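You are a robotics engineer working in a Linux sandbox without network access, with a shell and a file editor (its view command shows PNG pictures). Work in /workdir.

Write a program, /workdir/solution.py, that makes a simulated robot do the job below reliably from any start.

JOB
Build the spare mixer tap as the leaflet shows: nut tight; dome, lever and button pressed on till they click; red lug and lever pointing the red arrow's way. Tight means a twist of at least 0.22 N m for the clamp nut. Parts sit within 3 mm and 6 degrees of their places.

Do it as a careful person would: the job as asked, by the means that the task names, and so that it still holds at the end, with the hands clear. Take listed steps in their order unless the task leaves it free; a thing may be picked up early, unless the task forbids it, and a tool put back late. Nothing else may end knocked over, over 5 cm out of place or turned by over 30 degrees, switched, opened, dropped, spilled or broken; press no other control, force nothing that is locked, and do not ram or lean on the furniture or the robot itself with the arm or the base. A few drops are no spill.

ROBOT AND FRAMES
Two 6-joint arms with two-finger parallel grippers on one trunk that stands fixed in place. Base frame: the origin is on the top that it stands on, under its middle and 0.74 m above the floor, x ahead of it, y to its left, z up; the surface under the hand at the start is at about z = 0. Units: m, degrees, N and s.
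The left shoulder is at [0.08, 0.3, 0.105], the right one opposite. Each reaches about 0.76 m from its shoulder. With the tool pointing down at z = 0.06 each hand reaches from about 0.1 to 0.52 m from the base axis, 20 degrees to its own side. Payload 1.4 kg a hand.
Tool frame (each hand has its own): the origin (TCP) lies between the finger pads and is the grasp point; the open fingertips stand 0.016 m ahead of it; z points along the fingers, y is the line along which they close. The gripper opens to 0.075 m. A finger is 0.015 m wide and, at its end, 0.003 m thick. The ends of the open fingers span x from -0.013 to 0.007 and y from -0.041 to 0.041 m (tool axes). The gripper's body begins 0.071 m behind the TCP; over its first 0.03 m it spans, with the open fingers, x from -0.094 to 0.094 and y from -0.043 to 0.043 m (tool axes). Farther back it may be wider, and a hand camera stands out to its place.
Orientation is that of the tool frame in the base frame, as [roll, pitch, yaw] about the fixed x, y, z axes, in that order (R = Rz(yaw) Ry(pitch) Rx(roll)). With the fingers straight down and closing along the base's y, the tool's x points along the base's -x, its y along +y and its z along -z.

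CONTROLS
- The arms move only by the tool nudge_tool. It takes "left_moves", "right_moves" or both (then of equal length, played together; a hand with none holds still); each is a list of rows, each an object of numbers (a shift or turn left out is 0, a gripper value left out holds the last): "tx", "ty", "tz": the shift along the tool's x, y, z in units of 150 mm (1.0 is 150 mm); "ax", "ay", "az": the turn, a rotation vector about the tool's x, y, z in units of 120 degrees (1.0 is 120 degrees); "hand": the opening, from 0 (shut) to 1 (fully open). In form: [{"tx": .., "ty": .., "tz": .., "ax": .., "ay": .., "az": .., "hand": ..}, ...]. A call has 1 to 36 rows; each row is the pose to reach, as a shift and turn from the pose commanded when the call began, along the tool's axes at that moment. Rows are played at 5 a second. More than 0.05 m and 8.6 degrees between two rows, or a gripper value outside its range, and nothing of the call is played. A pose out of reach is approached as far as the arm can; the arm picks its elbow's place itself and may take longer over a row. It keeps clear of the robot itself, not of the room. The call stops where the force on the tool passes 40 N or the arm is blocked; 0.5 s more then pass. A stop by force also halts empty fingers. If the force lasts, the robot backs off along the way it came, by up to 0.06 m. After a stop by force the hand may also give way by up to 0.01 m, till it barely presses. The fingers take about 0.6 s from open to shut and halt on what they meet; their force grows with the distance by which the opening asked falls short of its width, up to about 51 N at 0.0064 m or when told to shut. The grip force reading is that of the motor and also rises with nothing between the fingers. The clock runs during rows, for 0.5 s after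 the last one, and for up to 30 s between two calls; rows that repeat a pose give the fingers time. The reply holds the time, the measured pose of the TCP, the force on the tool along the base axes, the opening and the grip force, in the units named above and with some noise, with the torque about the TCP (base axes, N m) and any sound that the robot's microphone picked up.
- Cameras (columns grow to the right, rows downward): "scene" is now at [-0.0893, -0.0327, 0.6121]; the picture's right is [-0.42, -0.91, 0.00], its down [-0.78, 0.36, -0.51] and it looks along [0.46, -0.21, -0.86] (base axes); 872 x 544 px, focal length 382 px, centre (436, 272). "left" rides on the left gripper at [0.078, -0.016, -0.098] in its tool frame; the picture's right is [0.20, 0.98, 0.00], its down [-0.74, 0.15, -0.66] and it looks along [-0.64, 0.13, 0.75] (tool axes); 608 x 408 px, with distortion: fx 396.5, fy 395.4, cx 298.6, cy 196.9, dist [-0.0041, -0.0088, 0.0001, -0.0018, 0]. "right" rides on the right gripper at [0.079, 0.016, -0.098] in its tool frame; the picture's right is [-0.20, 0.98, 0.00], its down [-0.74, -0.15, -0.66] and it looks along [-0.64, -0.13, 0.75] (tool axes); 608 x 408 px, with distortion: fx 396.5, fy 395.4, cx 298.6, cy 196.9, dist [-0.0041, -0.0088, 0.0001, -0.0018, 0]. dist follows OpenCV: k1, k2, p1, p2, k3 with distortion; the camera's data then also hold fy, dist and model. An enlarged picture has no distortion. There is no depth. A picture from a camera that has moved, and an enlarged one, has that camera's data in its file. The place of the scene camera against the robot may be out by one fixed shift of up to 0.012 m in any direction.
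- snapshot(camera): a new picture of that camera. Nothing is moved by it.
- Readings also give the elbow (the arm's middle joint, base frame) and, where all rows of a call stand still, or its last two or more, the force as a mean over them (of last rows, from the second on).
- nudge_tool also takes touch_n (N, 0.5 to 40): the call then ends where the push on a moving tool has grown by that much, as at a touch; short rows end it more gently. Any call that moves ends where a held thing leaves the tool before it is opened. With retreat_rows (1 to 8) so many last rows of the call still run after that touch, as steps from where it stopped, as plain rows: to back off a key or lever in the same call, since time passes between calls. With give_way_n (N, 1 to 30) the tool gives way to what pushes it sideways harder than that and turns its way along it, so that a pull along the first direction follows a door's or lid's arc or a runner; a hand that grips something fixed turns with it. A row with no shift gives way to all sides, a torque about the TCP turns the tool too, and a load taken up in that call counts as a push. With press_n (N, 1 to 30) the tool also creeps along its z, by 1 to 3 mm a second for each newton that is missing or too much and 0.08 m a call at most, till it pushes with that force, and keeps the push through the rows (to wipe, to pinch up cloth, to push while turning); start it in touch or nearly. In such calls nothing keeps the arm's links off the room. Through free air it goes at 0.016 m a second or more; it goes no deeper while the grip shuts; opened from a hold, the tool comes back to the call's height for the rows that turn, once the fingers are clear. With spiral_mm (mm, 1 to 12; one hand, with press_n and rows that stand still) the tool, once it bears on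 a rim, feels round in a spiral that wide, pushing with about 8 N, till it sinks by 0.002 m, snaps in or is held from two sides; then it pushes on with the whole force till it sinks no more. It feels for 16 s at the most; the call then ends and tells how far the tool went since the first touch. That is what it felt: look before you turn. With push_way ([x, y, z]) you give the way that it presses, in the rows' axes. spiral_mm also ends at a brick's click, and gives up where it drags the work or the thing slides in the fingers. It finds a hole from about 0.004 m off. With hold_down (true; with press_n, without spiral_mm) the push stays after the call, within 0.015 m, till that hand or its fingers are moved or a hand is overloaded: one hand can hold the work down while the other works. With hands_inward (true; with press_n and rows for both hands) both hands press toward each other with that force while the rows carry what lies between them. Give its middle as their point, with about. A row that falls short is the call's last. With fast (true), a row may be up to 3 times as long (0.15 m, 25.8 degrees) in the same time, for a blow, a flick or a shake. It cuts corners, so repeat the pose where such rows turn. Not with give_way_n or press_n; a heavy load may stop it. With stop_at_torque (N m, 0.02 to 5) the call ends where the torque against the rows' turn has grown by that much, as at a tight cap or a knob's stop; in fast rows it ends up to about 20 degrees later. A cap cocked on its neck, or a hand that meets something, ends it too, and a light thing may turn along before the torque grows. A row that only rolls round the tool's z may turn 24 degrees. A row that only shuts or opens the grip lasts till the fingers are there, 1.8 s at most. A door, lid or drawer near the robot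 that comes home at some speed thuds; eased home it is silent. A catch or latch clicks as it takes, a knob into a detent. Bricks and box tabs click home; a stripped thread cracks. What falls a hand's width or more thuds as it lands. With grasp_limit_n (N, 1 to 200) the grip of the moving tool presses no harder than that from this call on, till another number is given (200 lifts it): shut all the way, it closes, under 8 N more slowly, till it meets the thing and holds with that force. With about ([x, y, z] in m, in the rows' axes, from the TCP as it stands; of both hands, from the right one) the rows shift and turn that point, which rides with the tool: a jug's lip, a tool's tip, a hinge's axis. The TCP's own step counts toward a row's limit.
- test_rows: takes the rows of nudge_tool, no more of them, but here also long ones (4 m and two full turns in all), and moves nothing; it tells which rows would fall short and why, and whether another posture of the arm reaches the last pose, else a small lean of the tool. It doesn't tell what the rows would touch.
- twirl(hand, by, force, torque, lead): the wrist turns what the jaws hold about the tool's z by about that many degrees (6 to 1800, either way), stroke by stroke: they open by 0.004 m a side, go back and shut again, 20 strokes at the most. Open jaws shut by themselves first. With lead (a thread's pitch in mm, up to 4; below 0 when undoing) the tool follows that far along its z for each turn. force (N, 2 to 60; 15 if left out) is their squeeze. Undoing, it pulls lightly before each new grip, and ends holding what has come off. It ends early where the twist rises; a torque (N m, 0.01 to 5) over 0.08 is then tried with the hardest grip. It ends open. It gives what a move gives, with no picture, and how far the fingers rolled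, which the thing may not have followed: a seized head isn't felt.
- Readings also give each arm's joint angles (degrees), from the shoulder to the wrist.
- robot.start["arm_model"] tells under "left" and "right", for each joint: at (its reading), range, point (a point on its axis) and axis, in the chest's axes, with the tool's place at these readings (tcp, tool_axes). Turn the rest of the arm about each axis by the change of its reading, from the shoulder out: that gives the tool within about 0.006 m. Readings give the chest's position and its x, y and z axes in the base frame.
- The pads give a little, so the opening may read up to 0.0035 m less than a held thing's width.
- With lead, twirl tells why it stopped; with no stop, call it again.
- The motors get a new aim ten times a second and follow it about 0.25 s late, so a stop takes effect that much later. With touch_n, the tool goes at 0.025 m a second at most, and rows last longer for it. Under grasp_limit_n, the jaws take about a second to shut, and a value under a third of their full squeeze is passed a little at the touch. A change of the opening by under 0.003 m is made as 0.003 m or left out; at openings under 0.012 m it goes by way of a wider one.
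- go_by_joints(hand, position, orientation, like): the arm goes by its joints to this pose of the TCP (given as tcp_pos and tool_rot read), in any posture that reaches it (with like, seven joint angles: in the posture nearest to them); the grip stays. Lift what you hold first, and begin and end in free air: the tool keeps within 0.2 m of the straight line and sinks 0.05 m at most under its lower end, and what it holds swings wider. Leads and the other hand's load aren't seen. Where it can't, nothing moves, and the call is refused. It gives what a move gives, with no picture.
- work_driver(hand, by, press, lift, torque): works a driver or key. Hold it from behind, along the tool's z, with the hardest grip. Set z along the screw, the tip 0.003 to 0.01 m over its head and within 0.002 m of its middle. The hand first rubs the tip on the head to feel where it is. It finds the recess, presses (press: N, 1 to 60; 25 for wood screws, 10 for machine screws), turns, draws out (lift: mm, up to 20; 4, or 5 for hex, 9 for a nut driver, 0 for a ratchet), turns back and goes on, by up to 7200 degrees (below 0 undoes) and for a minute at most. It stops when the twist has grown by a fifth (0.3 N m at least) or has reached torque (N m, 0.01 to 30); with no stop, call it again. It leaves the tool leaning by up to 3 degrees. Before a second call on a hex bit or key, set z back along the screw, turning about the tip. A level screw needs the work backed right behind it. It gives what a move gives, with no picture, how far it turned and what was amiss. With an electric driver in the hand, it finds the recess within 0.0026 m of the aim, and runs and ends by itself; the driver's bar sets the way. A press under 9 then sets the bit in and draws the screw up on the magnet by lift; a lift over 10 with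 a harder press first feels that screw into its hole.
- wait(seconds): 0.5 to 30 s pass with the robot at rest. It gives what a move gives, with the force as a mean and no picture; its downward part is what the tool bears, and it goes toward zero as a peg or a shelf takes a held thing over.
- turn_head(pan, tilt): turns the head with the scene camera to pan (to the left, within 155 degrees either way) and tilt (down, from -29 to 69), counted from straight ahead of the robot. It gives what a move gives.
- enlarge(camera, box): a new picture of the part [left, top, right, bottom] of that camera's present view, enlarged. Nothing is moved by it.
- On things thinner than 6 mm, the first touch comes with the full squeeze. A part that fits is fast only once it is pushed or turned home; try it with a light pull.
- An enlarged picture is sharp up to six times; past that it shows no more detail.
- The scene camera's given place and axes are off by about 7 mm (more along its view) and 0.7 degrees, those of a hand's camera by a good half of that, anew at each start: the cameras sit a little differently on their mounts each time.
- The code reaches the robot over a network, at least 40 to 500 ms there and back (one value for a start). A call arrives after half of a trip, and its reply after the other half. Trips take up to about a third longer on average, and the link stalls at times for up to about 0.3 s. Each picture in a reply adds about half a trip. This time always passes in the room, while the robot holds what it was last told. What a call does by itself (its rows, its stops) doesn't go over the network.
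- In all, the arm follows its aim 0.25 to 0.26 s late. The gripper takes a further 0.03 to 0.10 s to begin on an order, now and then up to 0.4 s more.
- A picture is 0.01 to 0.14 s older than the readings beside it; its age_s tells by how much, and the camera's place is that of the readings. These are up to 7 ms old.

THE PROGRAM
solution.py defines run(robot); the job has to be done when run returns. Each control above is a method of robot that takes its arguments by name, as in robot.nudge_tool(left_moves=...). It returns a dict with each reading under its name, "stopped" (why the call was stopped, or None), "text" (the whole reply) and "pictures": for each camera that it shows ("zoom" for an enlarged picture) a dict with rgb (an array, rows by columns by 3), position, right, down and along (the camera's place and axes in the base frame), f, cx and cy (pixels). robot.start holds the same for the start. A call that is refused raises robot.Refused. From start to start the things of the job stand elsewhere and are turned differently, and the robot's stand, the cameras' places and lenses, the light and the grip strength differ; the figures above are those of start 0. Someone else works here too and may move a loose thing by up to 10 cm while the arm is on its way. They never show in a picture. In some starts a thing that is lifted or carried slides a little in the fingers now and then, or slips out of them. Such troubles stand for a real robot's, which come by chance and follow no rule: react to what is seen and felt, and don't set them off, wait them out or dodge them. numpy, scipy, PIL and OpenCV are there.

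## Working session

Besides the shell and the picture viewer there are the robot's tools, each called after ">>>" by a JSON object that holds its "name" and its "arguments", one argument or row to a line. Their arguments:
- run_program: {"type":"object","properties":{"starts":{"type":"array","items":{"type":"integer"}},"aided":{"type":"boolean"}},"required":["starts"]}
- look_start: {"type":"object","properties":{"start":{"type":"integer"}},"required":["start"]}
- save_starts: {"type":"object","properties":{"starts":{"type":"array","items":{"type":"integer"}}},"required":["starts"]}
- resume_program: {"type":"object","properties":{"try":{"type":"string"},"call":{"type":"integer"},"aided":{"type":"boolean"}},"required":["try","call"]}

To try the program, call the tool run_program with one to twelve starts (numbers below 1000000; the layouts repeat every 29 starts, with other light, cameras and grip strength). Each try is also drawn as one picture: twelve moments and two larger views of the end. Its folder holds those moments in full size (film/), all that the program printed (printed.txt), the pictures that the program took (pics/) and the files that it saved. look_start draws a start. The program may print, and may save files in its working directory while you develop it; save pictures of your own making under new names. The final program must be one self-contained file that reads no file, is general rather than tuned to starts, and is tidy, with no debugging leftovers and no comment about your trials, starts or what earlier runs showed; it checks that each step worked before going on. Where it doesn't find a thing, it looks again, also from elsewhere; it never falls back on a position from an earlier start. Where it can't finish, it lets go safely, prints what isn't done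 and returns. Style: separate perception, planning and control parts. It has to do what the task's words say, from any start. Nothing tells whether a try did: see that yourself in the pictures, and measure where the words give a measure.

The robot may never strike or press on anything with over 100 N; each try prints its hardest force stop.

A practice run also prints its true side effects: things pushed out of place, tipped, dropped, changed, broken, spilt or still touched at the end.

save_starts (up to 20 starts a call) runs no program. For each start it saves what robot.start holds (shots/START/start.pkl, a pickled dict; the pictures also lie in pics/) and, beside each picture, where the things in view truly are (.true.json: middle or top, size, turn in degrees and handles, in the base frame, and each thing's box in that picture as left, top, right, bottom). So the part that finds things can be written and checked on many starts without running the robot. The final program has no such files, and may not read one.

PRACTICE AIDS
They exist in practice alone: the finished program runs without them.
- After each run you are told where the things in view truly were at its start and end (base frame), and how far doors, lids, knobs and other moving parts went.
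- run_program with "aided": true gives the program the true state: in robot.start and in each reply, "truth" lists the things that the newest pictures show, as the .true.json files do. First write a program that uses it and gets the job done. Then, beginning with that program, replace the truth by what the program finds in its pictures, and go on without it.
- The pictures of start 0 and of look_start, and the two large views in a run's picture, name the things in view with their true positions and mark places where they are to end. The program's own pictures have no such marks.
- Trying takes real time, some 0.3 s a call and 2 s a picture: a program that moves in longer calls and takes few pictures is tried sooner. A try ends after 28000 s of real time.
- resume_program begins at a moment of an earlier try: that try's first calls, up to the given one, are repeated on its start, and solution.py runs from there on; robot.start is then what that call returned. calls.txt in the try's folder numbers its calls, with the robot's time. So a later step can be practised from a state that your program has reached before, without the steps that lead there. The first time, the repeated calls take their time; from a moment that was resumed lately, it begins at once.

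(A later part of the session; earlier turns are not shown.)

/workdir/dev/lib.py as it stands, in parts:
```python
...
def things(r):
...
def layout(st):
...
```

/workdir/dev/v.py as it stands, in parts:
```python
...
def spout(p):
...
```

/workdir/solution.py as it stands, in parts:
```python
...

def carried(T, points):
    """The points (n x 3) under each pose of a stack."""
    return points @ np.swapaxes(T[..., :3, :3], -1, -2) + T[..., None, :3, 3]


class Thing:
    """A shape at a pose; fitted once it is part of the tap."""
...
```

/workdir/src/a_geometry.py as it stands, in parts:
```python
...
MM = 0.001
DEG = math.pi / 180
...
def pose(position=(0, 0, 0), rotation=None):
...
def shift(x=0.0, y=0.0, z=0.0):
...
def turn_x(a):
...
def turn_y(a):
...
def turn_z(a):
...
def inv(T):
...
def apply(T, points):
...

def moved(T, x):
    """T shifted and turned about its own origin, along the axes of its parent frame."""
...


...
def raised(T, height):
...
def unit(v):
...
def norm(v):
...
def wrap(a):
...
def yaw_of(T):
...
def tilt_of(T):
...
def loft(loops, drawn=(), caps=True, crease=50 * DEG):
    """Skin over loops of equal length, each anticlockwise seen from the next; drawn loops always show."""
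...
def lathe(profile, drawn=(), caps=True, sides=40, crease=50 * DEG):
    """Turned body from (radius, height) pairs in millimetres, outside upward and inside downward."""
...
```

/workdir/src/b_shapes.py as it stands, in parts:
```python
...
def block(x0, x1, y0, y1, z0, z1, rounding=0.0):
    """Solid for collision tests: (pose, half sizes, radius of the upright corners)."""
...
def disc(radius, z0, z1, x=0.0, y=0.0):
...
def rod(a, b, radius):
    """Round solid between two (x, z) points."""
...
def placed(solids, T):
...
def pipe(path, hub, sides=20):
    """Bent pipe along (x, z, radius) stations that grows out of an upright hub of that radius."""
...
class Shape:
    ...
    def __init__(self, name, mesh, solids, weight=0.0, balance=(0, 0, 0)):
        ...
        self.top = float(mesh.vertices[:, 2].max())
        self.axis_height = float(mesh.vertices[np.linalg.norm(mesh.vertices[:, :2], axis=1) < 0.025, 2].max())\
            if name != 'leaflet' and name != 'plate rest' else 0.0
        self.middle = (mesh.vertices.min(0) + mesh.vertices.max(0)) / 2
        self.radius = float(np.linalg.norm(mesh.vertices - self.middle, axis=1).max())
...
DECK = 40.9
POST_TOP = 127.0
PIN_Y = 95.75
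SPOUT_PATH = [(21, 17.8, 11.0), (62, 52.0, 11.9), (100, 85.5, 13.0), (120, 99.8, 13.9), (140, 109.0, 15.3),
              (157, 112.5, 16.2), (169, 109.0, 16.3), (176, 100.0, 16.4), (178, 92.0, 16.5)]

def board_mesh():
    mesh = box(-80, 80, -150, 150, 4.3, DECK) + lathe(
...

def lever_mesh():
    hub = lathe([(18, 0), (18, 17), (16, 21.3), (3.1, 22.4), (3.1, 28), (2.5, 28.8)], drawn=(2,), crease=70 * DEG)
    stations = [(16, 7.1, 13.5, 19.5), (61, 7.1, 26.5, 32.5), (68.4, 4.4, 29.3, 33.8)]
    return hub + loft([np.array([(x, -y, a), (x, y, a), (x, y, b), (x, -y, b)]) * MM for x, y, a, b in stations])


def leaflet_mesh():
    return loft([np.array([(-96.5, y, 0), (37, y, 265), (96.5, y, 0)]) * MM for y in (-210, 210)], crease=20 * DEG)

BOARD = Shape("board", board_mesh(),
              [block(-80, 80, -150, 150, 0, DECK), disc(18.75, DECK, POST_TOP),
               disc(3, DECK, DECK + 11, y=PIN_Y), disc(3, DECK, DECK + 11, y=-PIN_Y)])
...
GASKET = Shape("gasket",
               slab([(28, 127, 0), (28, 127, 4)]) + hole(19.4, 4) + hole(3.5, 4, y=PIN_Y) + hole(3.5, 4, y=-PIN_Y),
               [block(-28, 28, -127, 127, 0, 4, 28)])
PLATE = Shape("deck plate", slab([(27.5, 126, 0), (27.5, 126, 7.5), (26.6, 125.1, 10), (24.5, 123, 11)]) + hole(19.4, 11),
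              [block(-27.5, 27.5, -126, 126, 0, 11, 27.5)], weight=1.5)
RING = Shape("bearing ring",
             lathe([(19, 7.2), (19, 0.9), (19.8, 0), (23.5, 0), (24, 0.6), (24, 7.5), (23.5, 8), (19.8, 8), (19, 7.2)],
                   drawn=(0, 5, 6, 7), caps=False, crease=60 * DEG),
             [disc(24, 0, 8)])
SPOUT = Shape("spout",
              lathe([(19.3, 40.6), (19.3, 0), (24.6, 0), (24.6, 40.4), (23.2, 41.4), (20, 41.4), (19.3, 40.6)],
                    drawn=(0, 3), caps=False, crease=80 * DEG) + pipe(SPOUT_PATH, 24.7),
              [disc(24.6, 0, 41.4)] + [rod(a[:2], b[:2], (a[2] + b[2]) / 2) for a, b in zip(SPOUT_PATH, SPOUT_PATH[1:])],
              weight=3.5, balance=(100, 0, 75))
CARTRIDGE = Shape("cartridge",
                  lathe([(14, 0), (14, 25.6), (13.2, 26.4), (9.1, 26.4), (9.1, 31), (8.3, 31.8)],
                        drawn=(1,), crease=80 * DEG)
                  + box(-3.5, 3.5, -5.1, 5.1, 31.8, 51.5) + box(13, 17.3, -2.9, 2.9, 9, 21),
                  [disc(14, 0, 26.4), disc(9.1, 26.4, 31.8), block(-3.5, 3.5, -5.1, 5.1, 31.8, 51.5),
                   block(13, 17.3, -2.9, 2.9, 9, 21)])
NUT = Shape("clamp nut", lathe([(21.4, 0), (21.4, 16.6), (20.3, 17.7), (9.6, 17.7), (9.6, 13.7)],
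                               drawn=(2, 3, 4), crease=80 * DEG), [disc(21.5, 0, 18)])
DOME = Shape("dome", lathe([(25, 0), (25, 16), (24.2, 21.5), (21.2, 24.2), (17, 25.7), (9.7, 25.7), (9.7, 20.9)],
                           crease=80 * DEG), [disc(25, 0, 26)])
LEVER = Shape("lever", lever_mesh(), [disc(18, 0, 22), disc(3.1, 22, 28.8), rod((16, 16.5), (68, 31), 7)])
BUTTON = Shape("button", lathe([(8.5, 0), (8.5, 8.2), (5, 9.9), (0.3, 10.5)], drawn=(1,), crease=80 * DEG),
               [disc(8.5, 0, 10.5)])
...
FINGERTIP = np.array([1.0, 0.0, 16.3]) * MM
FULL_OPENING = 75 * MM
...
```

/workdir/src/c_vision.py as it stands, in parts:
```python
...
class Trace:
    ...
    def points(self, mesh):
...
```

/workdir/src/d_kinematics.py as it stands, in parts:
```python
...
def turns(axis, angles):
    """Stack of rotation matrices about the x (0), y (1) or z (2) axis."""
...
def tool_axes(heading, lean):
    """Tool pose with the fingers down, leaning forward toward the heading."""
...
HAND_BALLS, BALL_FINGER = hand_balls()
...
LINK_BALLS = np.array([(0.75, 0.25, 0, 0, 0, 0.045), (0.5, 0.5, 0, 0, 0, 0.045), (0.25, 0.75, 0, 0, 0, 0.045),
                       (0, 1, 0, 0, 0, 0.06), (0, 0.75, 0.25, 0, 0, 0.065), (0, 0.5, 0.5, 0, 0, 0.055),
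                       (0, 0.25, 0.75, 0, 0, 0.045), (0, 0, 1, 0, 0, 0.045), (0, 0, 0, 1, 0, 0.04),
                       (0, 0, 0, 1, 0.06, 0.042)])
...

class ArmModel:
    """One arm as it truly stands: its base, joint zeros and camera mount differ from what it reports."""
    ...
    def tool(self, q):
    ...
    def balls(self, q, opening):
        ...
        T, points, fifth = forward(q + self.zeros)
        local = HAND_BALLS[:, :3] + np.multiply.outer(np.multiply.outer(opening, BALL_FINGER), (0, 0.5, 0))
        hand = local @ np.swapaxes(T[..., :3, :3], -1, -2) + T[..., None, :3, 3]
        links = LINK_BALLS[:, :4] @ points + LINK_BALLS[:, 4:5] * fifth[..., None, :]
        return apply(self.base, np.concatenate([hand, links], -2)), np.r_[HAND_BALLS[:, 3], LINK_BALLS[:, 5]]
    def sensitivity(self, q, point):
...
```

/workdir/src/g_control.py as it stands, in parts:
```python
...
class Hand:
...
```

View /tmp/b.png

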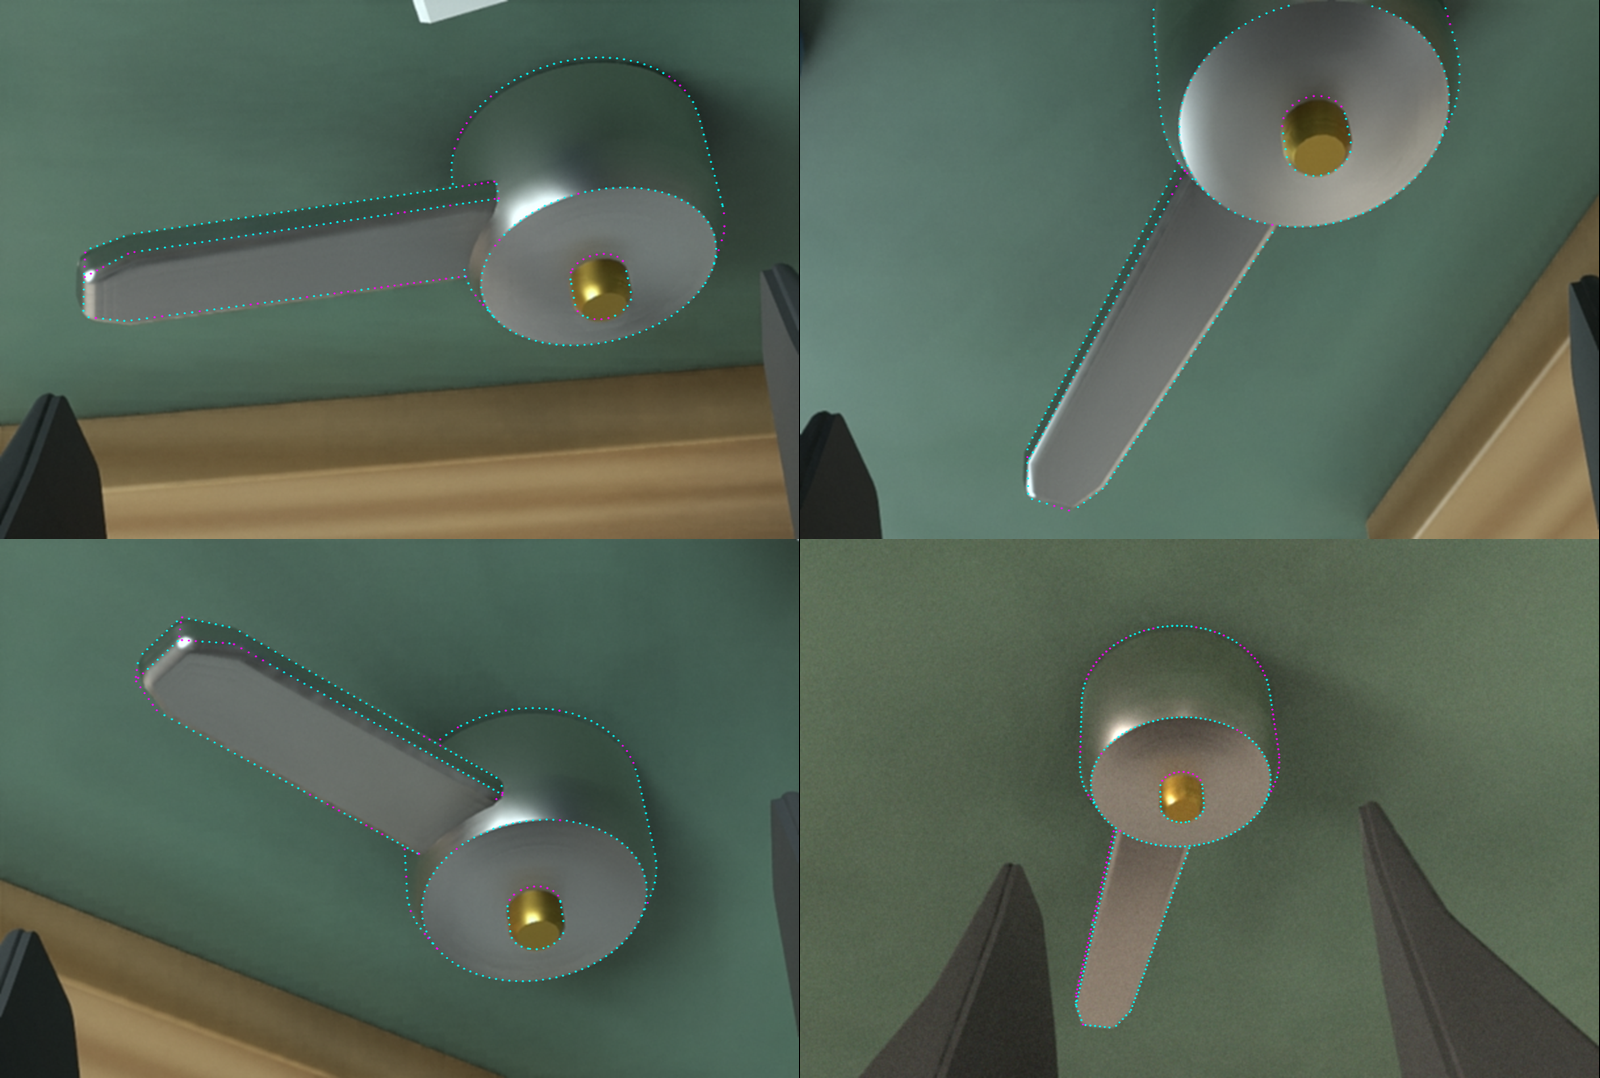

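```bash
cd /workdir; python - <<'E'
p='src/b_shapes.py';s=open(p).read()
a=s.index('SPOUT_PATH = ');b=s.index('def board_mesh')
s=s[:a]+'''SPOUT_PATH = [(24, 20.9, 11.2), (62, 51.0, 11.8), (100, 83.5, 13.1), (120, 97.6, 13.6), (140, 106.5, 15.6),
              (156, 111.8, 17.4), (164.5, 111.0, 17.8), (170.7, 105.6, 17.3), (177.9, 92.5, 16.6)]


'''+s[b:]
a=s.index('def lever_mesh');b=s.index('def leaflet_mesh')
s=s[:a]+'''def lever_mesh():
    hub = lathe([(18.05, 0), (18.05, 17.2), (16.07, 21.4), (3.8, 22.2), (3.8, 26.4), (3.0, 27.4)],
                drawn=(2,), crease=70 * DEG)
    stations = [(16, 7.66, 14.2, 17.2), (62.8, 6.4, 28.1, 31), (68, 3.7, 28.9, 33)]
    return hub + loft([np.array([(x, -y, a), (x, y, a), (x, y, b), (x, -y, b)]) * MM for x, y, a, b in stations])


'''+s[b:]
a=s.index('              lathe([(19.3, 40.6)');b=s.index('              [disc(24.6, 0, 41.4)]')
s=s[:a]+'''              lathe([(19.25, 39.9), (19.25, 1.1), (24.7, 1.1), (24.7, 41), (20.4, 41), (19.25, 39.9)],
                    drawn=(0, 4), caps=False, crease=80 * DEG) + pipe(SPOUT_PATH, 24.7),
'''+s[b:]
s=s.replace("[disc(24.6, 0, 41.4)]","[disc(24.7, 0, 41)]")
s=s.replace("disc(3.1, 22, 28.8), rod((16, 16.5), (68, 31), 7)","disc(3.8, 22, 27.4), rod((16, 15.7), (68, 31), 7)")
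a=s.index("        self.axis_height");b=s.index("        self.middle = (mesh")
s=s[:a]+s[b:]
open(p,'w').write(s)
E
cat > src/f_planning.py <<'E'


# ======================================================================================
# PLANNING: the room and the free paths through it
# ======================================================================================

FAR = 0.05
ROBOT_SOLIDS = [disc(58, 0, 70), disc(30, 0, 700)]
SCENE_EYE = np.array([-0.09, -0.02, 0.61])
PARKED = {"left": np.array([25, -42, 12, 80, 0, 0]) * DEG, "right": np.array([-25, -42, 12, 80, 0, 0]) * DEG}
FINGERTIP_BALLS = np.r_[(BALL_FINGER != 0) & (HAND_BALLS[:, 2] > -0.01), np.zeros(len(LINK_BALLS), bool)]


def other_side(side):
    return "left" if side == "right" else "right"


def distance(solids, points, radii=0.0):
    """Gap between each ball and the nearest solid, FAR at the most."""
    flat = points.reshape(-1, 3).astype(np.float32)
    reach = FAR + np.max(radii)
    gaps = np.full(len(flat), reach, np.float32)
    if not len(flat):
        return gaps.reshape(points.shape[:-1])
    columns, low, high = flat.T.copy(), flat.min(0), flat.max(0)
    for T, half, rounding in solids:
        middle, size = T[:3, 3], np.abs(T[:3, :3]) @ half + reach
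        if (middle + size < low).any() or (middle - size > high).any():
            continue
        near = np.flatnonzero(np.abs(columns[2] - middle[2]) < size[2])
        for axis in (1, 0):
            near = near[np.abs(columns[axis, near] - middle[axis]) < size[axis]]
        x, y, z = (np.abs((flat[near] - middle) @ T[:3, :3]) - (half - (rounding, rounding, 0))).T
        side = np.hypot(np.maximum(x, 0), np.maximum(y, 0)) + np.minimum(np.maximum(x, y), 0) - rounding
        gap = np.hypot(np.maximum(side, 0), np.maximum(z, 0)) + np.minimum(np.maximum(side, z), 0)
        gaps[near] = np.minimum(gaps[near], gap)
    return np.minimum(gaps.reshape(points.shape[:-1]) - radii, FAR)


class Thing:
    """A shape at a pose; fitted once it is part of the tap."""

    def __init__(self, shape, T, fitted=False):
        self.shape, self.T, self.fitted = shape, T, fitted

    def solids(self):
        return placed(self.shape.solids, self.T)

    def middle(self):
        return apply(self.T, self.shape.middle)


class Room:
    """What is known to stand on the table, the mat's borders and the walls behind them, and the arms."""

    def __init__(self):
        self.things, self.walls, self.arms = [], [], {}
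        self.board = self.mat = None

    def all(self, shape, fitted=False):
        return [thing for thing in self.things if thing.shape is shape and thing.fitted == fitted]

    def solids(self, without=(), fitted=True):
        return ROBOT_SOLIDS + self.walls + [solid for thing in self.things if thing not in without
                                            and (fitted or not thing.fitted) for solid in thing.solids()]

    def arm_solids(self, side, q):
        centres, radii = self.arms[side].balls(q, FULL_OPENING)
        chosen = np.r_[0, np.flatnonzero(BALL_FINGER < 0)[0], np.flatnonzero(radii > 0.02)]
        return [(pose(c), np.full(3, max(r, 0.04)), max(r, 0.04)) for c, r in zip(centres[chosen], radii[chosen])] \
            + placed([disc(55, -105, 40), block(-38, 38, -102, 102, -105, -95)], self.arms[side].base)

    def space(self, side, without=(), other=None):
        """The free space of one arm, with the other one parked or at the given joints."""
        idle = other_side(side)
        others = self.arm_solids(idle, PARKED[idle] if other is None else other)
        return Space(self.arms[side], self.solids(without) + others, self.solids(without, fitted=False) + others)

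    def on_tap(self, T):
        return norm(T[:2, 3] - self.board.T[:2, 3]) < 0.012 and T[2, 3] > 0.03 and tilt_of(T) < 25 * DEG

    def lift(self, thing):
        """How far a thing has to be raised straight up before it is free."""
        if self.on_tap(thing.T):
            top = max(other.T[2, 3] + other.shape.top for other in self.things
                      if other.fitted and other.shape is not SPOUT)
            return max(0.01, top + 0.008 - thing.T[2, 3])
        return 0.055 if thing.shape is SPOUT and tilt_of(thing.T) < 8 * DEG else 0.025


class Space:
    """Collision tests for one arm."""

    def __init__(self, arm, solids, loose):
        self.arm, self.loose = arm, loose
        self.solids = solids + placed([block(-38, 38, -102, 102, -105, -98)], arm.base)
        self.column = placed([disc(46, -105, 50)], arm.base)

    def gaps(self, q, opening):
        """Gap of each ball of hand and links to the room, the table and the arm's own column."""
        centres, radii = self.arm.balls(q, opening)
        gaps = np.minimum(distance(self.solids, centres, radii), centres[..., 2] - radii)
        hand = len(HAND_BALLS)
        wary = radii[:hand] + np.where(HAND_BALLS[:, 0] > 0.08, 0.018, 0)
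        gaps[..., :hand] = np.minimum(gaps[..., :hand], distance(self.column, centres[..., :hand, :], wary))
        return gaps

    def load_gap(self, T, shape, solids=None):
        """Least gap of a shape at these poses."""
        return distance((self.solids if solids is None else solids) + self.column, carried(T, shape.skin)).min(-1)

    def crowding(self, q, opening):
        """Cost of standing at these joints: nothing in free air, infinite in collision."""
        gaps = self.gaps(q, opening)
        cost = (np.clip(1 - gaps / np.where(FINGERTIP_BALLS, 0.005, 0.014), 0, 1) ** 2 *
                np.where(FINGERTIP_BALLS, 0.25, 1.5)).sum(-1)
        return np.where((gaps > np.where(FINGERTIP_BALLS, -0.0012, 0.002)).all(-1), cost, np.inf)

    def sight_gap(self, q, point):
        """How near the arm comes to the line from the scene camera to a point."""
        centres, radii = self.arm.balls(q, 0.03)
        way = unit(SCENE_EYE - point)
        along = np.maximum((centres - point) @ way, 0)
        return (np.linalg.norm(centres - point - along[..., None] * way, axis=-1) - radii).min(-1)

    def clearance(self, q, opening, load):
        gap = self.gaps(q, opening).min(-1)
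        if load is not None:
            shape, held = load
            T = self.arm.tool(q) @ held
            gap = np.minimum(gap, np.minimum(self.load_gap(T, shape), carried(T, shape.skin)[..., 2].min(-1)))
        return gap

    def path(self, start, goal, opening, load=None, margin=0.022):
        """Corner points of a free way between two sets of joints, or None."""
        ends = np.array([start, goal])
        end_gaps, end_points = self.clearance(ends, opening, load), self.arm.tool(ends)[:, :3, 3]

        def free(q):
            away = np.linalg.norm(self.arm.tool(q)[:, None, :3, 3] - end_points, axis=2)
            needed = np.minimum(margin, (0.7 * np.maximum(end_gaps, 0) + np.minimum(end_gaps, 0) + 0.2 * away).min(1))
            return self.clearance(q, opening, load) >= needed - 0.0005

        def passable(a, b):
            return free(np.linspace(a, b, 3 + int(np.abs(a - b).max() / 0.02))).all()

        if passable(start, goal):
            return [start, goal]
        chance = np.random.default_rng(0)
        for count, scatter in ((250, 0.25), (700, 0.5)):
            share = np.clip(chance.uniform(-0.4, 1.4, (count, 1)), 0, 1)
            size = scatter * chance.uniform(0.15, 1.2, (count, 1))
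            nodes = start + share * (goal - start) + size * (chance.normal(size=(count, 6)) * (0.7, 1, 1, 1, 0.6, 1)
                                                             - (0, 0.6, 0.2, 0.2, 0, 0))
            nodes = nodes[self.arm.margin(nodes) > 2 * DEG]
            nodes = np.vstack([ends, nodes[free(nodes)][:160]])
            lengths = np.linalg.norm((nodes[:, None] - nodes) * (1.3, 1.3, 1, 0.7, 0.7, 0.5), axis=2) + 0.12
            checked = set()
            for _ in range(400):
                before = dijkstra(lengths, indices=0, return_predecessors=True)[1]
                if before[1] < 0:
                    break
                chain = [1]
                while chain[-1]:
                    chain.append(before[chain[-1]])
                for a, b in zip(chain, chain[1:]):
                    if (a, b) not in checked and not passable(nodes[a], nodes[b]):
                        lengths[a, b] = lengths[b, a] = np.inf
                        break
                    checked.add((a, b))
                else:
                    return list(nodes[chain[::-1]])
        return self.path(start, goal, opening, load, margin / 2) if margin > 0.008 else None

    def posture_cost(self, stations, least=2 * DEG):
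        """Cost of tool poses that follow each other: stations are (stack of poses, openings or None)."""
        joints = [self.arm.joints(T) for T, _ in stations]
        margin = np.min([self.arm.margin(q) for q in joints], axis=0)
        cost = np.where(margin > least, 3 * np.clip(1 - margin / (10 * DEG), 0, 1) ** 2, np.inf)
        cost += 0.3 * np.nan_to_num(joints[0][..., 5] / 2) ** 2
        for q, (_, opening) in zip(joints, stations):
            if opening is not None:
                alive = np.isfinite(cost)
                cost[alive] += self.crowding(q[alive], np.broadcast_to(opening, cost.shape)[alive]) / 2
        return cost


def viewpoints(space, mark, near, far, margin, seed):
    """Sets of joints, in free air, at which the hand's camera sees a point from a distance in that range."""
    arm, chance, count = space.arm, np.random.default_rng(seed), 6000
    toward = mark - arm.base[:3, 3]
    R = (turns(2, math.atan2(toward[1], toward[0]) + chance.uniform(-1.3, 1.3, count))
         @ turns(1, -chance.uniform(-0.3, 0.8, count)) @ np.diag([-1.0, 1, -1]) @ turns(2, chance.normal(0, 0.3, count)))
    rays = unit(np.c_[chance.uniform(-0.3, 0.3, count), chance.uniform(-0.35, 0.0, count), np.ones(count)])
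    T = np.tile(np.eye(4), (count, 1, 1))
    T[:, :3, :3] = R
    T[:, :3, 3] = mark - np.einsum("nij,nj->ni", R, apply(arm.mount, rays * chance.uniform(near, far, (count, 1))))
    q = arm.joints(T)
    q = q[arm.margin(q) > 4 * DEG][:600]
    return q[space.gaps(q, FULL_OPENING).min(1) > margin]


def next_board_view(space, board, start, seed):
    """Joints from which a view of the board tells most about the arm, for little travel."""
    arm, mark = space.arm, (board.T @ POST_MARK)[:3, 3]
    q = viewpoints(space, mark, 0.17, 0.3, 0.045 if len(arm.sightings) < 2 else 0.025, seed)
    if not len(q):
        raise Trouble("the board cannot be seen from anywhere")
    rim = apply(board.T, BOARD.skin[np.abs(BOARD.skin[:, 2] - DECK * MM) < 1e-4])
    seen = carried(np.linalg.inv(arm.tool(q) @ arm.mount), rim)
    share = (np.abs(seen[..., :2]) < seen[..., 2:] * (0.72, 0.48)).all(-1).mean(1)
    known = arm.sensitivity(np.array([s[0] for s in arm.sightings]).reshape(-1, 6), mark).reshape(-1, len(arm.x))
    J = arm.sensitivity(q, mark)
    gain = np.linalg.slogdet(np.eye(len(arm.x)) + known.T @ known + J.transpose(0, 2, 1) @ J)[1]
    return q[np.argmax(gain - 0.8 * np.abs(q - start).max(1) + 12 * np.minimum(share, 0.75))]


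# ======================================================================================
# PLANNING: the leaflet's steps, and the grasps with which each part gets home
# ======================================================================================

BACK_OFF = 0.045
HOVER = 0.007
LEANS = np.arange(-30, 46, 5) * DEG
HEADINGS = np.arange(0, 360, 10) * DEG


def opened(width):
    return np.minimum(width + 0.016, FULL_OPENING)


def pinch(heading, lean, lowest, level, behind=0.0):
    """Tool pose whose fingers reach down to the height lowest and cross the part's axis at the height level,
    or as far behind it as given (millimetres)."""
    tip = lowest + 5.7 * abs(math.sin(lean))
    ahead = (level - tip) * math.tan(lean) - behind
    return turn_z(heading) @ shift(ahead * MM, 0, tip * MM) @ tool_axes(0, lean) @ pose(-FINGERTIP)


def lean_cost(lean):
    return ((lean - 12 * DEG) / (25 * DEG)) ** 2 * 0.7


class Grasps:
    """Tool poses in a part's frame, from rows of (pose, width in millimetres, cost, family, fit for fitting).

    Grasps of one family differ only by the part's own symmetry.
    """

    def __init__(self, shape, rows):
        T, width, cost, family, fits = (np.array(column) for column in zip(*rows))
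        width, keep = width * MM, np.ones(len(T), bool)
        for opening, back, least in ((width + 0.002, 0, -0.0007), (opened(width), 0, 0.002),
                                     (opened(width), BACK_OFF / 2, 0.002), (opened(width), BACK_OFF, 0.002)):
            gaps = distance(shape.solids, hand_ball_centres(T @ shift(z=-back), opening), HAND_BALLS[:, 3])
            keep &= (gaps > np.where(BALL_FINGER != 0, least, 0.006)).all(1)
        self.T, self.width, self.cost, self.fits = T[keep], width[keep], cost[keep], fits[keep]
        self.family = np.unique(family[keep], return_inverse=True)[1]
        self.first = np.unique(self.family, return_index=True)[1]


def round_grasps(width, lowest, level, symmetric=True, fits=True):
    return [(pinch(heading, lean, lowest, level), width, lean_cost(lean), 100 * i + (0 if symmetric else k), fits)
            for i, lean in enumerate(LEANS) for k, heading in enumerate(HEADINGS)]


def plate_grasps(width, depths):
    """Grasps across a long plate near its hole, from (lowest, cost) pairs."""
    choices = [(lean, behind, *depth) for lean in LEANS for behind in (-20, 0, 20, 35) for depth in depths]
    return [(pinch(heading, lean, lowest, 6, behind), width, lean_cost(lean) + abs(behind) / 40 + cost, k, True)
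            for k, (lean, behind, lowest, cost) in enumerate(choices) for heading in (90 * DEG, 270 * DEG)]


def cartridge_grasps():
    """The cartridge is fitted by its stem; round its body it can only be moved."""
    return round_grasps(28, 3, 15, symmetric=False, fits=False) + [
        (pinch(k * 90 * DEG, lean, 34, 46), 7.0 if k % 2 else 10.2, lean_cost(lean) + 0.3 * (1 - k % 2),
         100 * i + 50 + k, True) for i, lean in enumerate(LEANS) for k in range(4)]


def spout_grasps():
    """Grasps round the pipe; away from the point of balance the spout may droop in the fingers."""
    rows = [(shift(x * MM, 0, z * MM) @ turn_y(-40 * DEG) @ turn_x(roll * DEG) @ tool_axes(flip, lean * DEG)
             @ shift(x=2 * MM), width, cost + (lean / 50) ** 2)
            for x, z, width, cost in ((97, 81, 26, 0), (78, 64.7, 24.7, 0.5), (60, 49.4, 23.6, 1.5))
            for flip in (0, math.pi) for roll in range(-90, 91, 15) for lean in range(-45, 46, 15)]
    return [row + (k, True) for k, row in enumerate(rows)]


class Step:
    """One picture of the leaflet. Heights (millimetres) are those of the part's origin: where it meets the
    tap, where it has been led onto each narrow place, and where it comes to rest."""

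    def __init__(self, shape, grasps, squeeze, yaws, heights, rest=np.eye(4)):
        self.shape, self.grasps, self.squeeze = shape, Grasps(shape, grasps), squeeze
        self.yaws, self.rest = np.array(yaws), rest
        self.entry, *self.stages, self.home = np.array(heights) * MM
        self.keyed = len(yaws) < 3

    def targets(self, board):
        return np.array([board @ shift(z=self.home) @ turn_z(yaw) for yaw in self.yaws])


def leaflet_steps():
    ring = round_grasps(48, 0, 10.5)
    return [Step(GASKET, plate_grasps(56, ((-2.5, 0), (0, 1))), 20, (0, math.pi), (POST_TOP, 119, 100, 55, DECK)),
            Step(PLATE, plate_grasps(55, ((0, 0),)), 50, (0, math.pi), (POST_TOP, 119, 100, 56, 45)),
            Step(RING, ring, 16, HEADINGS, (POST_TOP, 119, 100, 62, 56)),
            Step(SPOUT, spout_grasps(), 60, HEADINGS, (POST_TOP, 119, 104, 70, 64),
                 rest=shift(z=12.3 * MM) @ turn_y(30 * DEG)),
            Step(RING, ring, 16, HEADINGS, (POST_TOP, 119, 105.2)),
            Step(CARTRIDGE, cartridge_grasps(), 30, (0,), (POST_TOP, 119, 109, 105)),
            Step(NUT, round_grasps(43, 3, 14), 35, HEADINGS, (156.5, 131, 121)),
            Step(DOME, round_grasps(50, 2, 13), 60, HEADINGS, (156.5, 138, 126, 114.5)),
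            Step(LEVER, round_grasps(36, 2, 13, symmetric=False), 60, (0,), (156.5, 149, 141)),
            Step(BUTTON, round_grasps(17, 0, 9), 60, HEADINGS, (168.5, 163))]


def taking_costs(space, T, lift, grasps, chosen):
    """Cost of taking (or setting down) a thing at pose T with each chosen grasp."""
    at, width = T @ grasps.T[chosen], grasps.width[chosen]
    return space.posture_cost([(at, opened(width)), (at @ shift(z=-BACK_OFF / 2), opened(width)),
                               (at @ shift(z=-BACK_OFF), opened(width)), (raised(at, lift), width)])


def fitting_costs(space, step, board, grips, widths, least=3.5 * DEG):
    """Cost of fitting a part held by each grip (tool in the part's frame), for each of the step's yaws."""
    targets, rise = step.targets(board), step.entry + HOVER - step.home
    gap = np.minimum(space.load_gap(targets, step.shape, space.loose),
                     space.load_gap(raised(targets, rise), step.shape, space.loose))
    at, width = targets[None] @ grips[:, None], widths[:, None]
    low = raised(at, 0.003 * (step.shape is GASKET))
    cost = space.posture_cost([(low, opened(width)), (raised(at, rise), width), (raised(at, rise / 2), width),
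                               (low @ shift(z=-BACK_OFF), opened(width))], least)
    cost += np.where(gap > 0.004, 2 * np.clip(1 - gap / 0.04, 0, 1) ** 2, np.inf)
    if step.shape is SPOUT:
        alive = np.isfinite(cost)
        gap = space.sight_gap(space.arm.joints(raised(at[alive], rise)), apply(board, (0, 0, step.entry + 0.03)))
        cost[alive] += np.where(gap > 0.015, 2 * np.clip(1 - gap / 0.05, 0, 1), np.inf)
        cost += 0.4 * np.abs(wrap(step.yaws))
    return cost


def family_costs(space, step, board):
    """Cost of fitting the part with a grasp of each family."""
    grasps = step.grasps
    costs, first = np.full(len(grasps.first), np.inf), grasps.first[grasps.fits[grasps.first]]
    costs[grasps.family[first]] = fitting_costs(space, step, board, grasps.T[first], grasps.width[first]).min(1)
    return costs


def free_spots(room, thing, step):
    """Poses on the mat at which the thing could be set down, and how cramped each is."""
    yaws = HEADINGS[::3] if step.keyed or step.shape is SPOUT else [0]
    spots = np.array([shift(x, y) @ turn_z(yaw) @ step.rest for x in np.arange(0.12, 0.55, 0.035)
                      for y in np.arange(-0.65, 0.65, 0.035) for yaw in yaws])
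    skins = carried(spots, thing.shape.skin)
    bases = [solid for arm in room.arms.values() for solid in placed([block(-50, 50, -105, 105, -105, 50)], arm.base)]
    gap = distance(room.solids([thing]) + bases, skins).min(1)
    on_mat = (skins[:, :, :2] @ room.mat[:, :2].T + room.mat[:, 2] < -0.03).all((1, 2))
    keep = (gap > 0.012) & on_mat
    return spots[keep], 2 * (1 - gap[keep] / FAR) ** 2


class Carry:
    """Which arm takes a part with which grasp, and the spot at which it is set down if it can't go home at once."""

    def __init__(self, cost, side, grasp, spot=None):
        self.cost, self.side, self.grasp, self.spot = cost, side, grasp, spot


def plan_carry(room, thing, step, fines):
    """The cheapest way home for a part, at once or by way of the mat; fines add to the cost of each arm's grasps."""
    grasps, spaces, takes, fits, plans = step.grasps, {}, {}, {}, []
    for side in room.arms:
        spaces[side] = space = room.space(side, [thing])
        takes[side] = grasps.cost + fines[side] + taking_costs(space, thing.T, room.lift(thing), grasps, slice(None))
        fits[side] = family_costs(space, step, room.board.T)
        total = takes[side] + fits[side][grasps.family]
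        plans.append(Carry(total.min(), side, int(total.argmin())))
    if min(plan.cost for plan in plans) > 5.5 + min(fit.min() for fit in fits.values()):
        plans += plan_relays(room, thing, step, spaces, takes, fits)
    return min(plans, key=lambda plan: plan.cost)


def plan_relays(room, thing, step, spaces, takes, fits):
    """Carries to spots on the mat from which the part can be taken anew and fitted."""
    grasps = step.grasps
    spots, cramped = free_spots(room, thing, step)
    depth = np.minimum(0, (hand_ball_centres(step.rest @ grasps.T, opened(grasps.width))[..., 2] - HAND_BALLS[:, 3]).min(1))
    legs = []
    for setting_down in (True, False):
        options = {}
        for side, space in spaces.items():
            if setting_down:
                by_family = np.full(len(grasps.first), np.inf)
                np.minimum.at(by_family, grasps.family, takes[side])
            else:
                by_family = fits[side] + grasps.cost[grasps.first]
            cost = np.where(depth < -0.0012, np.inf, by_family[grasps.family])
            usable = np.flatnonzero(cost < cost.min() + 3) if np.isfinite(cost.min()) else []
            if len(usable):
                chosen = usable[::math.ceil(len(usable) / 47)]
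                at = spots[:, None] @ grasps.T[chosen]
                reach = space.posture_cost([(at, None), (raised(at, 0.03), None)])
                options[side] = chosen, cost[chosen], (reach + cost[chosen]).min(1)
        if not options:
            return []
        legs.append(options)
    hopes = cramped + sum(np.min([hope for _, _, hope in options.values()], axis=0) for options in legs)
    hopes += np.linalg.norm(spots[:, :2, 3] - thing.T[:2, 3], axis=1)
    plans = []
    for k in np.argsort(hopes)[:min(150, np.isfinite(hopes).sum())]:
        if plans and min(plan.cost for plan in plans) < hopes[k] + 3.0:
            break
        best = []
        for options in legs:
            costs = [(cost + taking_costs(spaces[side], spots[k], 0.025, grasps, chosen), side, chosen)
                     for side, (chosen, cost, _) in options.items()]
            best.append(min((c.min(), side, chosen[c.argmin()]) for c, side, chosen in costs))
        (down, side, grasp), (up, _, _) = best
        kin = np.flatnonzero(grasps.family == grasps.family[grasp])
        taken = kin[takes[side][kin].argmin()]
        plans.append(Carry(down + up + cramped[k] + 2.0, side, int(taken),
                           spots[k] @ grasps.T[grasp] @ inv(grasps.T[taken])))
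    return plans


def leading_run(cost, q):
    """For each row of poses along an arc: how many of them, from the first on, can be passed without a jump."""
    smooth = np.nan_to_num(np.abs(np.diff(q, axis=1, prepend=q[:, :1])).max(-1), nan=9.0) < 25 * DEG
    return np.cumprod(np.isfinite(cost) & smooth, axis=1).sum(1)


def plan_stroke(space, T, grasps):
    """For the nut at pose T: the grasp at which the best clockwise stroke begins, and that stroke's angle."""
    at = T @ grasps.T
    cost = space.posture_cost([(at, opened(grasps.width)), (raised(at, -0.005), opened(grasps.width))], 4 * DEG)
    ends = cost + space.posture_cost([(at @ shift(z=-BACK_OFF), opened(grasps.width))])
    start = np.arange(len(at))
    arcs = start[:, None] - start[:, None] % len(HEADINGS) + (start[:, None] - np.arange(19)) % len(HEADINGS)
    count = leading_run(ends[arcs], space.arm.joints(at)[arcs])
    merit = np.where(np.arange(19) < count[:, None], np.arange(19) - 2 * np.maximum.accumulate(cost[arcs], axis=1), -99)
    grasp, steps = np.unravel_index(np.argmax(merit - grasps.cost[:, None]), merit.shape)
    return int(grasp), steps * 10 * DEG


def swivel_arcs(room, spout, yaw):
    """The spout's poses along each free way round from where it points to that yaw, the shorter first."""
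    now = yaw_of(inv(room.board.T) @ spout.T)
    short = wrap(yaw - now)
    solids = room.solids(fitted=False) + [solid for side in room.arms for solid in room.arm_solids(side, PARKED[side])]
    for angle in (short, short - math.copysign(2 * math.pi, short)):
        arc = np.array([room.board.T @ shift(z=spout.T[2, 3]) @ turn_z(now + a)
                        for a in np.linspace(0, angle, 2 + int(abs(angle) / (8 * DEG)))])
        gaps = distance(solids, carried(arc, SPOUT.skin)).min(1)
        if gaps.min() >= min(0.012, gaps[0] - 0.002, gaps[-1] - 0.002):
            yield arc


def plan_swivel(space, arc, grips, widths, costs):
    """The grip that takes the spout farthest along an arc: (merit, grip, number of the arc's poses passed)."""
    at, width = arc[None] @ grips[:, None], widths[:, None]
    cost = space.posture_cost([(at, opened(width))], 3 * DEG)
    count = leading_run(cost, space.arm.joints(at))
    ends = np.full(cost.shape, np.inf)
    alive = np.arange(len(arc)) < count[:, None]
    ends[alive] = space.posture_cost([(at[alive] @ shift(z=-BACK_OFF), np.broadcast_to(opened(width), cost.shape)[alive])])
    merit = np.arange(len(arc)) + 4 * (np.arange(len(arc)) == len(arc) - 1) \
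        - np.maximum.accumulate(cost, axis=1) - ends - ends[:, :1] - costs[:, None]
    merit[:, 0] = -np.inf
    grip, last = np.unravel_index(np.argmax(merit), merit.shape)
    return merit[grip, last], int(grip), int(last) + 1


def hindrance(room, spout, yaw, steps):
    """Cost of the hardest of these steps while the spout points along that yaw."""
    before, worst = spout.T, 0.0
    spout.T = room.board.T @ shift(z=before[2, 3]) @ turn_z(yaw)
    spaces = [room.space(side) for side in room.arms]
    for step in steps:
        costs = [(family_costs(space, step, room.board.T) + step.grasps.cost[step.grasps.first]).min() for space in spaces]
        if step.shape is NUT:
            span = max(plan_stroke(space, room.board.T @ shift(z=step.home), step.grasps)[1] for space in spaces)
            costs = [min(costs) + 2 * max(0, 100 * DEG / (span + 1e-6) - 1)]
        worst = max(worst, min(costs))
    spout.T = before
    return worst


def best_spout_yaw(room, spout, steps):
    """Where the spout should point during these steps: the arrow's way, unless it is in the hands' way there."""
    best = hindrance(room, spout, 0.0, steps), 0.0
    for yaw in np.array([30, -30, 60, -60, 90, -90, 120, -120]) * DEG:
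        trouble = 2.0 + 0.5 * abs(yaw)
        if trouble < best[0] and next(swivel_arcs(room, spout, yaw), None) is not None:
            best = min(best, (trouble + hindrance(room, spout, yaw, steps), yaw))
    return best[1]
E
python - <<'E'
p='/workdir/src/a_geometry.py';s=open(p).read()
s=s.replace('''def moved(T, x):''','''def carried(T, points):
    """The points (n x 3) under each pose of a stack."""
    return points @ np.swapaxes(T[..., :3, :3], -1, -2) + T[..., None, :3, 3]


def moved(T, x):''')
open(p,'w').write(s)
p='/workdir/src/d_kinematics.py';s=open(p).read()
s=s.replace('''        local = HAND_BALLS[:, :3] + np.multiply.outer(np.multiply.outer(opening, BALL_FINGER), (0, 0.5, 0))
        hand = local @ np.swapaxes(T[..., :3, :3], -1, -2) + T[..., None, :3, 3]
''','''        hand = hand_ball_centres(T, opening)
''')
s=s.replace('''class ArmModel:''','''def hand_ball_centres(T, opening):
    return carried(T, HAND_BALLS[:, :3] + np.multiply.outer(np.multiply.outer(opening, BALL_FINGER), (0, 0.5, 0)))


class ArmModel:''')
open(p,'w').write(s)
E
cat > dev/plan1.py <<'E'
from lib import *
def make_room(st):
    room=Room();room.things=layout(st);room.board=room.all(BOARD)[0];room.board.fitted=True
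    for s in PARKED: room.arms[s]=ArmModel(s,np.eye(4))
    room.mat=np.array([(1,0,-.68),(0,1,-.65),(0,-1,-.7),(-1,0,-.1)])
    if st==4:
        sp=room.all(SPOUT)[0];sp.T=pose((.432,-.342,.021))@turn_z(-120*DEG)@turn_x(-90*DEG)@pose((-.0855,0,-.063))
    return room
def hl(T):
    z=T[:3,2];y=T[:3,1];return round(math.degrees(math.atan2(-y[0],y[1]))),round(math.degrees(math.asin(-T[2,0])))
if __name__=='__main__':
  t0=time.time();steps=leaflet_steps();print([len(s.grasps.T) for s in steps],time.time()-t0)
  for st in map(int,sys.argv[1:]):
    room=make_room(st);board=room.board.T;out=[];t0=time.time()
    for i,step in enumerate(steps):
        c=room.all(step.shape)
        if not c: out.append('-');room.things.append(Thing(step.shape,board@shift(z=step.home),True));continue
        th=c[0];txt=''
        for leg in range(3):
            p=plan_carry(room,th,step,dict(left=0,right=0))
            if not np.isfinite(p.cost): txt+='NONE';break
            txt+='%s%d/%.1f'%(p.side[0].upper(),hl(th.T@step.grasps.T[p.grasp])[1],p.cost)
            if p.spot is None:break
            th.T=p.spot;txt+='>'
        th.T=board@shift(z=step.home);th.fitted=True
        if step.shape is SPOUT and np.isfinite(p.cost):
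            c=fitting_costs(room.space(p.side,[th]),step,board,step.grasps.T[[p.grasp]],step.grasps.width[[p.grasp]])[0]
            th.T=th.T@turn_z(step.yaws[c.argmin()]);y=best_spout_yaw(room,th,steps[i+1:]);txt+='[%d'%round(wrap(step.yaws[c.argmin()])/DEG)
            for k in range(4):
                if abs(wrap(yaw_of(inv(board)@th.T)-y))<.02:break
                arc=next(swivel_arcs(room,th,y),None)
                if arc is None:txt+=' NOARC';break
                m,g,n,side=max(plan_swivel(room.space(s,[th]),arc,step.grasps.T,step.grasps.width,step.grasps.cost/3)+(s,) for s in room.arms)
                if not np.isfinite(m):txt+=' NOSW';break
                th.T=arc[n-1];txt+=' %s%d'%(side[0],round(yaw_of(inv(board)@th.T)/DEG))
            txt+=']'
        if step.shape is NUT:txt+='(%s)'%','.join('%d'%round(plan_stroke(room.space(s,[th]),th.T,step.grasps)[1]/DEG) for s in room.arms)
        out.append(step.shape.name[:4]+':'+txt)
    print(st,' '.join(out),'%.0fs'%(time.time()-t0),flush=True)
E
cd dev; (OMP_NUM_THREADS=1 OPENBLAS_NUM_THREADS=1 python plan1.py $(seq 0 14) > /tmp/p1.txt 2>&1 &) ; OMP_NUM_THREADS=1 OPENBLAS_NUM_THREADS=1 python plan1.py $(seq 15 28) > /tmp/p2.txt 2>&1; sleep 15; cat /tmp/p1.txt /tmp/p2.txt
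```

```text
[254, 126, 576, 297, 576, 528, 576, 576, 270, 576] 0.27718448638916016
0 gask:L35/1.4 deck:R25/1.1 bear:R25/1.2 spou:R10/1.0[-130 r-23 l0] - cart:R40/3.7>R25/0.5 clam:R15/0.0(80,130) dome:R15/0.1 leve:R20/0.3 butt:NONE 1s
1 gask:L30/1.4 deck:L25/1.0 bear:L25/1.2 spou:R37/3.6[-100 l-15 r0] bear:R45/1.6 cart:R-10/3.2>L20/0.5 clam:L15/0.0(130,50) dome:L20/0.2 leve:L20/0.3 butt:L20/0.6 2s
2 gask:L25/1.9 deck:L30/1.5 bear:L30/1.6 spou:L24/1.7[-70 r0] bear:NONE cart:R25/2.9>L20/0.4 clam:L15/0.0(130,60) dome:L35/0.7 leve:L25/0.5 butt:L20/0.6 2s
3 gask:L30/1.3 deck:L25/0.9 bear:L25/1.1 spou:R1/2.4[30 l0] bear:R40/1.1 cart:L20/0.5 clam:R30/0.5(140,80) dome:L25/0.3 leve:R-15/3.4>L25/0.4 butt:L20/0.5 2s
4 gask:L30/1.3 deck:L25/0.9 bear:R30/1.1 spou:R0/1.1[110 l16 r0] bear:L15/0.3 cart:NONE clam:R45/1.3(140,80) dome:L15/0.1 leve:L20/0.2 butt:L30/0.8 1s
5 gask:L30/1.4 deck:L25/1.0 bear:L20/1.2 spou:R38/1.3[-170 r-54 r0] bear:R40/1.1 cart:L25/0.9 clam:R45/1.7(140,70) dome:L30/0.9 leve:L25/0.3 butt:L20/0.7 1s
6 gask:L30/1.3 deck:L30/0.9 bear:R-15/2.1 spou:R21/1.3[60 r0] bear:R20/0.3 cart:R20/0.4 clam:R15/0.0(100,140) dome:R15/0.1 leve:R15/2.5>R15/0.3 butt:R20/0.5 2s
7 gask:L30/1.3 deck:L25/0.9 bear:R25/1.4 spou:R2/1.7[-40 r0] bear:L15/0.3 cart:L30/0.5 clam:L15/0.1(130,90) dome:L10/0.4 leve:R30/0.5 butt:NONE 1s
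8 gask:L0/5.8>L25/2.1 deck:L20/1.0 bear:L30/1.5 spou:R38/0.8[-90 r0] bear:NONE cart:R-10/2.8>R20/0.2 clam:R15/0.0(130,120) dome:R25/0.3 leve:R20/0.5 butt:L25/0.6 2s
9 gask:L35/1.4 deck:L35/1.1 bear:R30/2.1 spou:R38/0.2[-10 r0] bear:R10/0.4 cart:R20/0.2 clam:R15/0.0(60,140) dome:R15/0.1 leve:R15/2.6>R20/0.3 butt:R20/0.5 2s
10 gask:L-10/1.7 deck:L25/0.9 bear:R25/1.1 spou:R15/0.6[-80 r0] bear:R20/1.3 cart:R40/1.7 clam:L15/0.0(130,120) dome:R25/0.3 leve:R25/0.3 butt:L20/0.5 1s
11 gask:L30/1.2 deck:L10/1.8 bear:R25/1.1 spou:R30/0.2[0] bear:R15/0.3 cart:R45/4.0>L20/0.1 clam:L-15/2.9(130,120) dome:R15/0.1 leve:R25/2.5 butt:R20/0.6 1s
12 gask:L10/3.0 deck:L0/3.7>L25/1.0 bear:R20/2.4 spou:R6/2.9[170 l23 l0] bear:L-15/1.7 cart:R15/1.2 clam:R15/0.0(110,130) - leve:R20/0.5 butt:R45/1.9 2s
13 gask:L25/1.5 deck:L25/1.1 bear:L20/1.2 spou:R22/4.3>L-5/1.1[100 l31 r0] bear:L15/0.3 cart:R-10/3.4>L25/0.8 clam:L15/0.1(130,60) dome:L25/0.4 leve:L20/0.5 butt:R45/2.6 2s
14 gask:L25/2.0 deck:L25/1.5 bear:L20/1.2 spou:R30/0.3[-10 l0] bear:L35/0.8 cart:L20/0.4 clam:L15/0.0(140,50) dome:L15/0.1 leve:R5/2.6>L20/0.2 butt:L20/0.6 2s
[254, 126, 576, 297, 576, 528, 576, 576, 270, 576] 0.2857506275177002
15 gask:L25/1.3 deck:L25/0.8 bear:L25/1.1 spou:R10/0.9[-120 r0] bear:R15/0.3 cart:R20/1.2 clam:R20/0.1(120,90) dome:R20/0.1 leve:R25/1.1 butt:L25/0.6 1s
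16 gask:L25/1.4 deck:L25/1.0 bear:L25/1.2 spou:L-1/0.6[-70 r0] bear:L15/0.3 cart:R10/2.6>L20/0.4 clam:L20/0.1(130,100) dome:L15/0.1 leve:R-5/2.8>L20/0.2 butt:R35/1.0 2s
17 gask:L30/1.2 deck:L15/1.4 bear:L25/1.1 spou:R10/1.5[70 r0] bear:R15/0.3 cart:R25/0.8 clam:R15/0.1(130,140) dome:R15/0.1 leve:R20/0.4 butt:L30/0.8 1s
18 gask:L25/1.5 deck:L25/1.2 bear:L25/1.2 spou:R38/1.3[-160 r-46 r0] bear:R35/0.8 cart:R30/3.7>R45/1.2 clam:R40/0.9(130,80) dome:R40/0.9 leve:L20/0.2 butt:L20/1.0 2s
19 gask:L10/5.4>L25/2.1 deck:L10/2.1 bear:R25/1.1 spou:R10/1.0[-90 r-8 r0] bear:R15/0.3 cart:R40/1.3 clam:R20/1.0(100,100) dome:L25/0.3 leve:L0/4.3>L20/0.2 butt:R25/0.8 2s
20 gask:L-15/2.2 deck:L25/0.9 bear:R25/1.2 spou:R30/0.6[60 l0] bear:R15/0.6 cart:R10/2.6>R20/0.5 clam:R20/0.1(140,100) dome:R20/0.1 leve:NONE butt:L20/0.6 2s
21 gask:L-20/3.6 deck:L25/0.9 bear:L25/1.1 spou:R1/1.5[40 r0] bear:R15/0.3 cart:L25/0.4 clam:R20/0.1(120,90) dome:R20/0.1 leve:R-25/2.7 butt:R45/1.8 1s
22 gask:L10/5.5>L25/2.1 deck:L25/0.8 bear:R25/1.2 spou:R6/4.1>L10/0.3[40 l0] bear:R15/0.3 cart:R20/0.6 clam:NONE(130,110) dome:R20/0.2 leve:R20/0.2 butt:L25/0.6 2s
23 gask:L-10/1.7 deck:L25/0.9 bear:R25/1.1 spou:R38/1.1[-140 r-8 r0] bear:R25/0.4 cart:R35/3.4>R30/0.4 clam:R25/0.2(130,100) dome:R25/0.3 leve:R25/2.1 butt:R30/0.8 2s
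24 gask:L30/1.3 deck:L25/0.9 bear:R25/1.1 spou:R-5/2.7>R10/0.0[0] bear:R40/1.6 cart:L20/0.5 clam:L15/0.1(140,110) dome:L15/0.1 leve:L35/1.0 butt:L20/0.6 2s
25 gask:L30/1.3 deck:R25/1.0 bear:L40/1.8 spou:R38/0.9[-110 r-24 l0] bear:R15/0.3 cart:R15/0.6 clam:R15/0.1(80,140) dome:R10/0.2 leve:R20/0.2 butt:R20/0.6 1s
26 gask:L10/2.9 deck:L5/4.6 bear:R20/1.4 spou:R15/1.1[-70 r0] bear:L25/0.4 cart:L15/2.5>R25/0.2 clam:R20/0.1(140,90) dome:R20/0.2 - butt:R25/0.6 2s
27 gask:L25/1.5 deck:L25/1.1 bear:L10/1.4 spou:R17/1.3[-140 r-31 r0] bear:L20/0.4 cart:L15/0.5 clam:L35/0.6(130,80) dome:R40/1.1 leve:L35/0.9 butt:L35/1.1 1s
28 gask:L25/1.3 deck:L25/0.9 bear:L20/1.1 spou:R38/1.2[-150 r-16 r0] bear:R25/0.6 cart:R35/0.8 clam:R30/0.4(140,90) dome:R30/0.4 leve:R10/2.5>L20/0.2 butt:L25/0.6 2s
```

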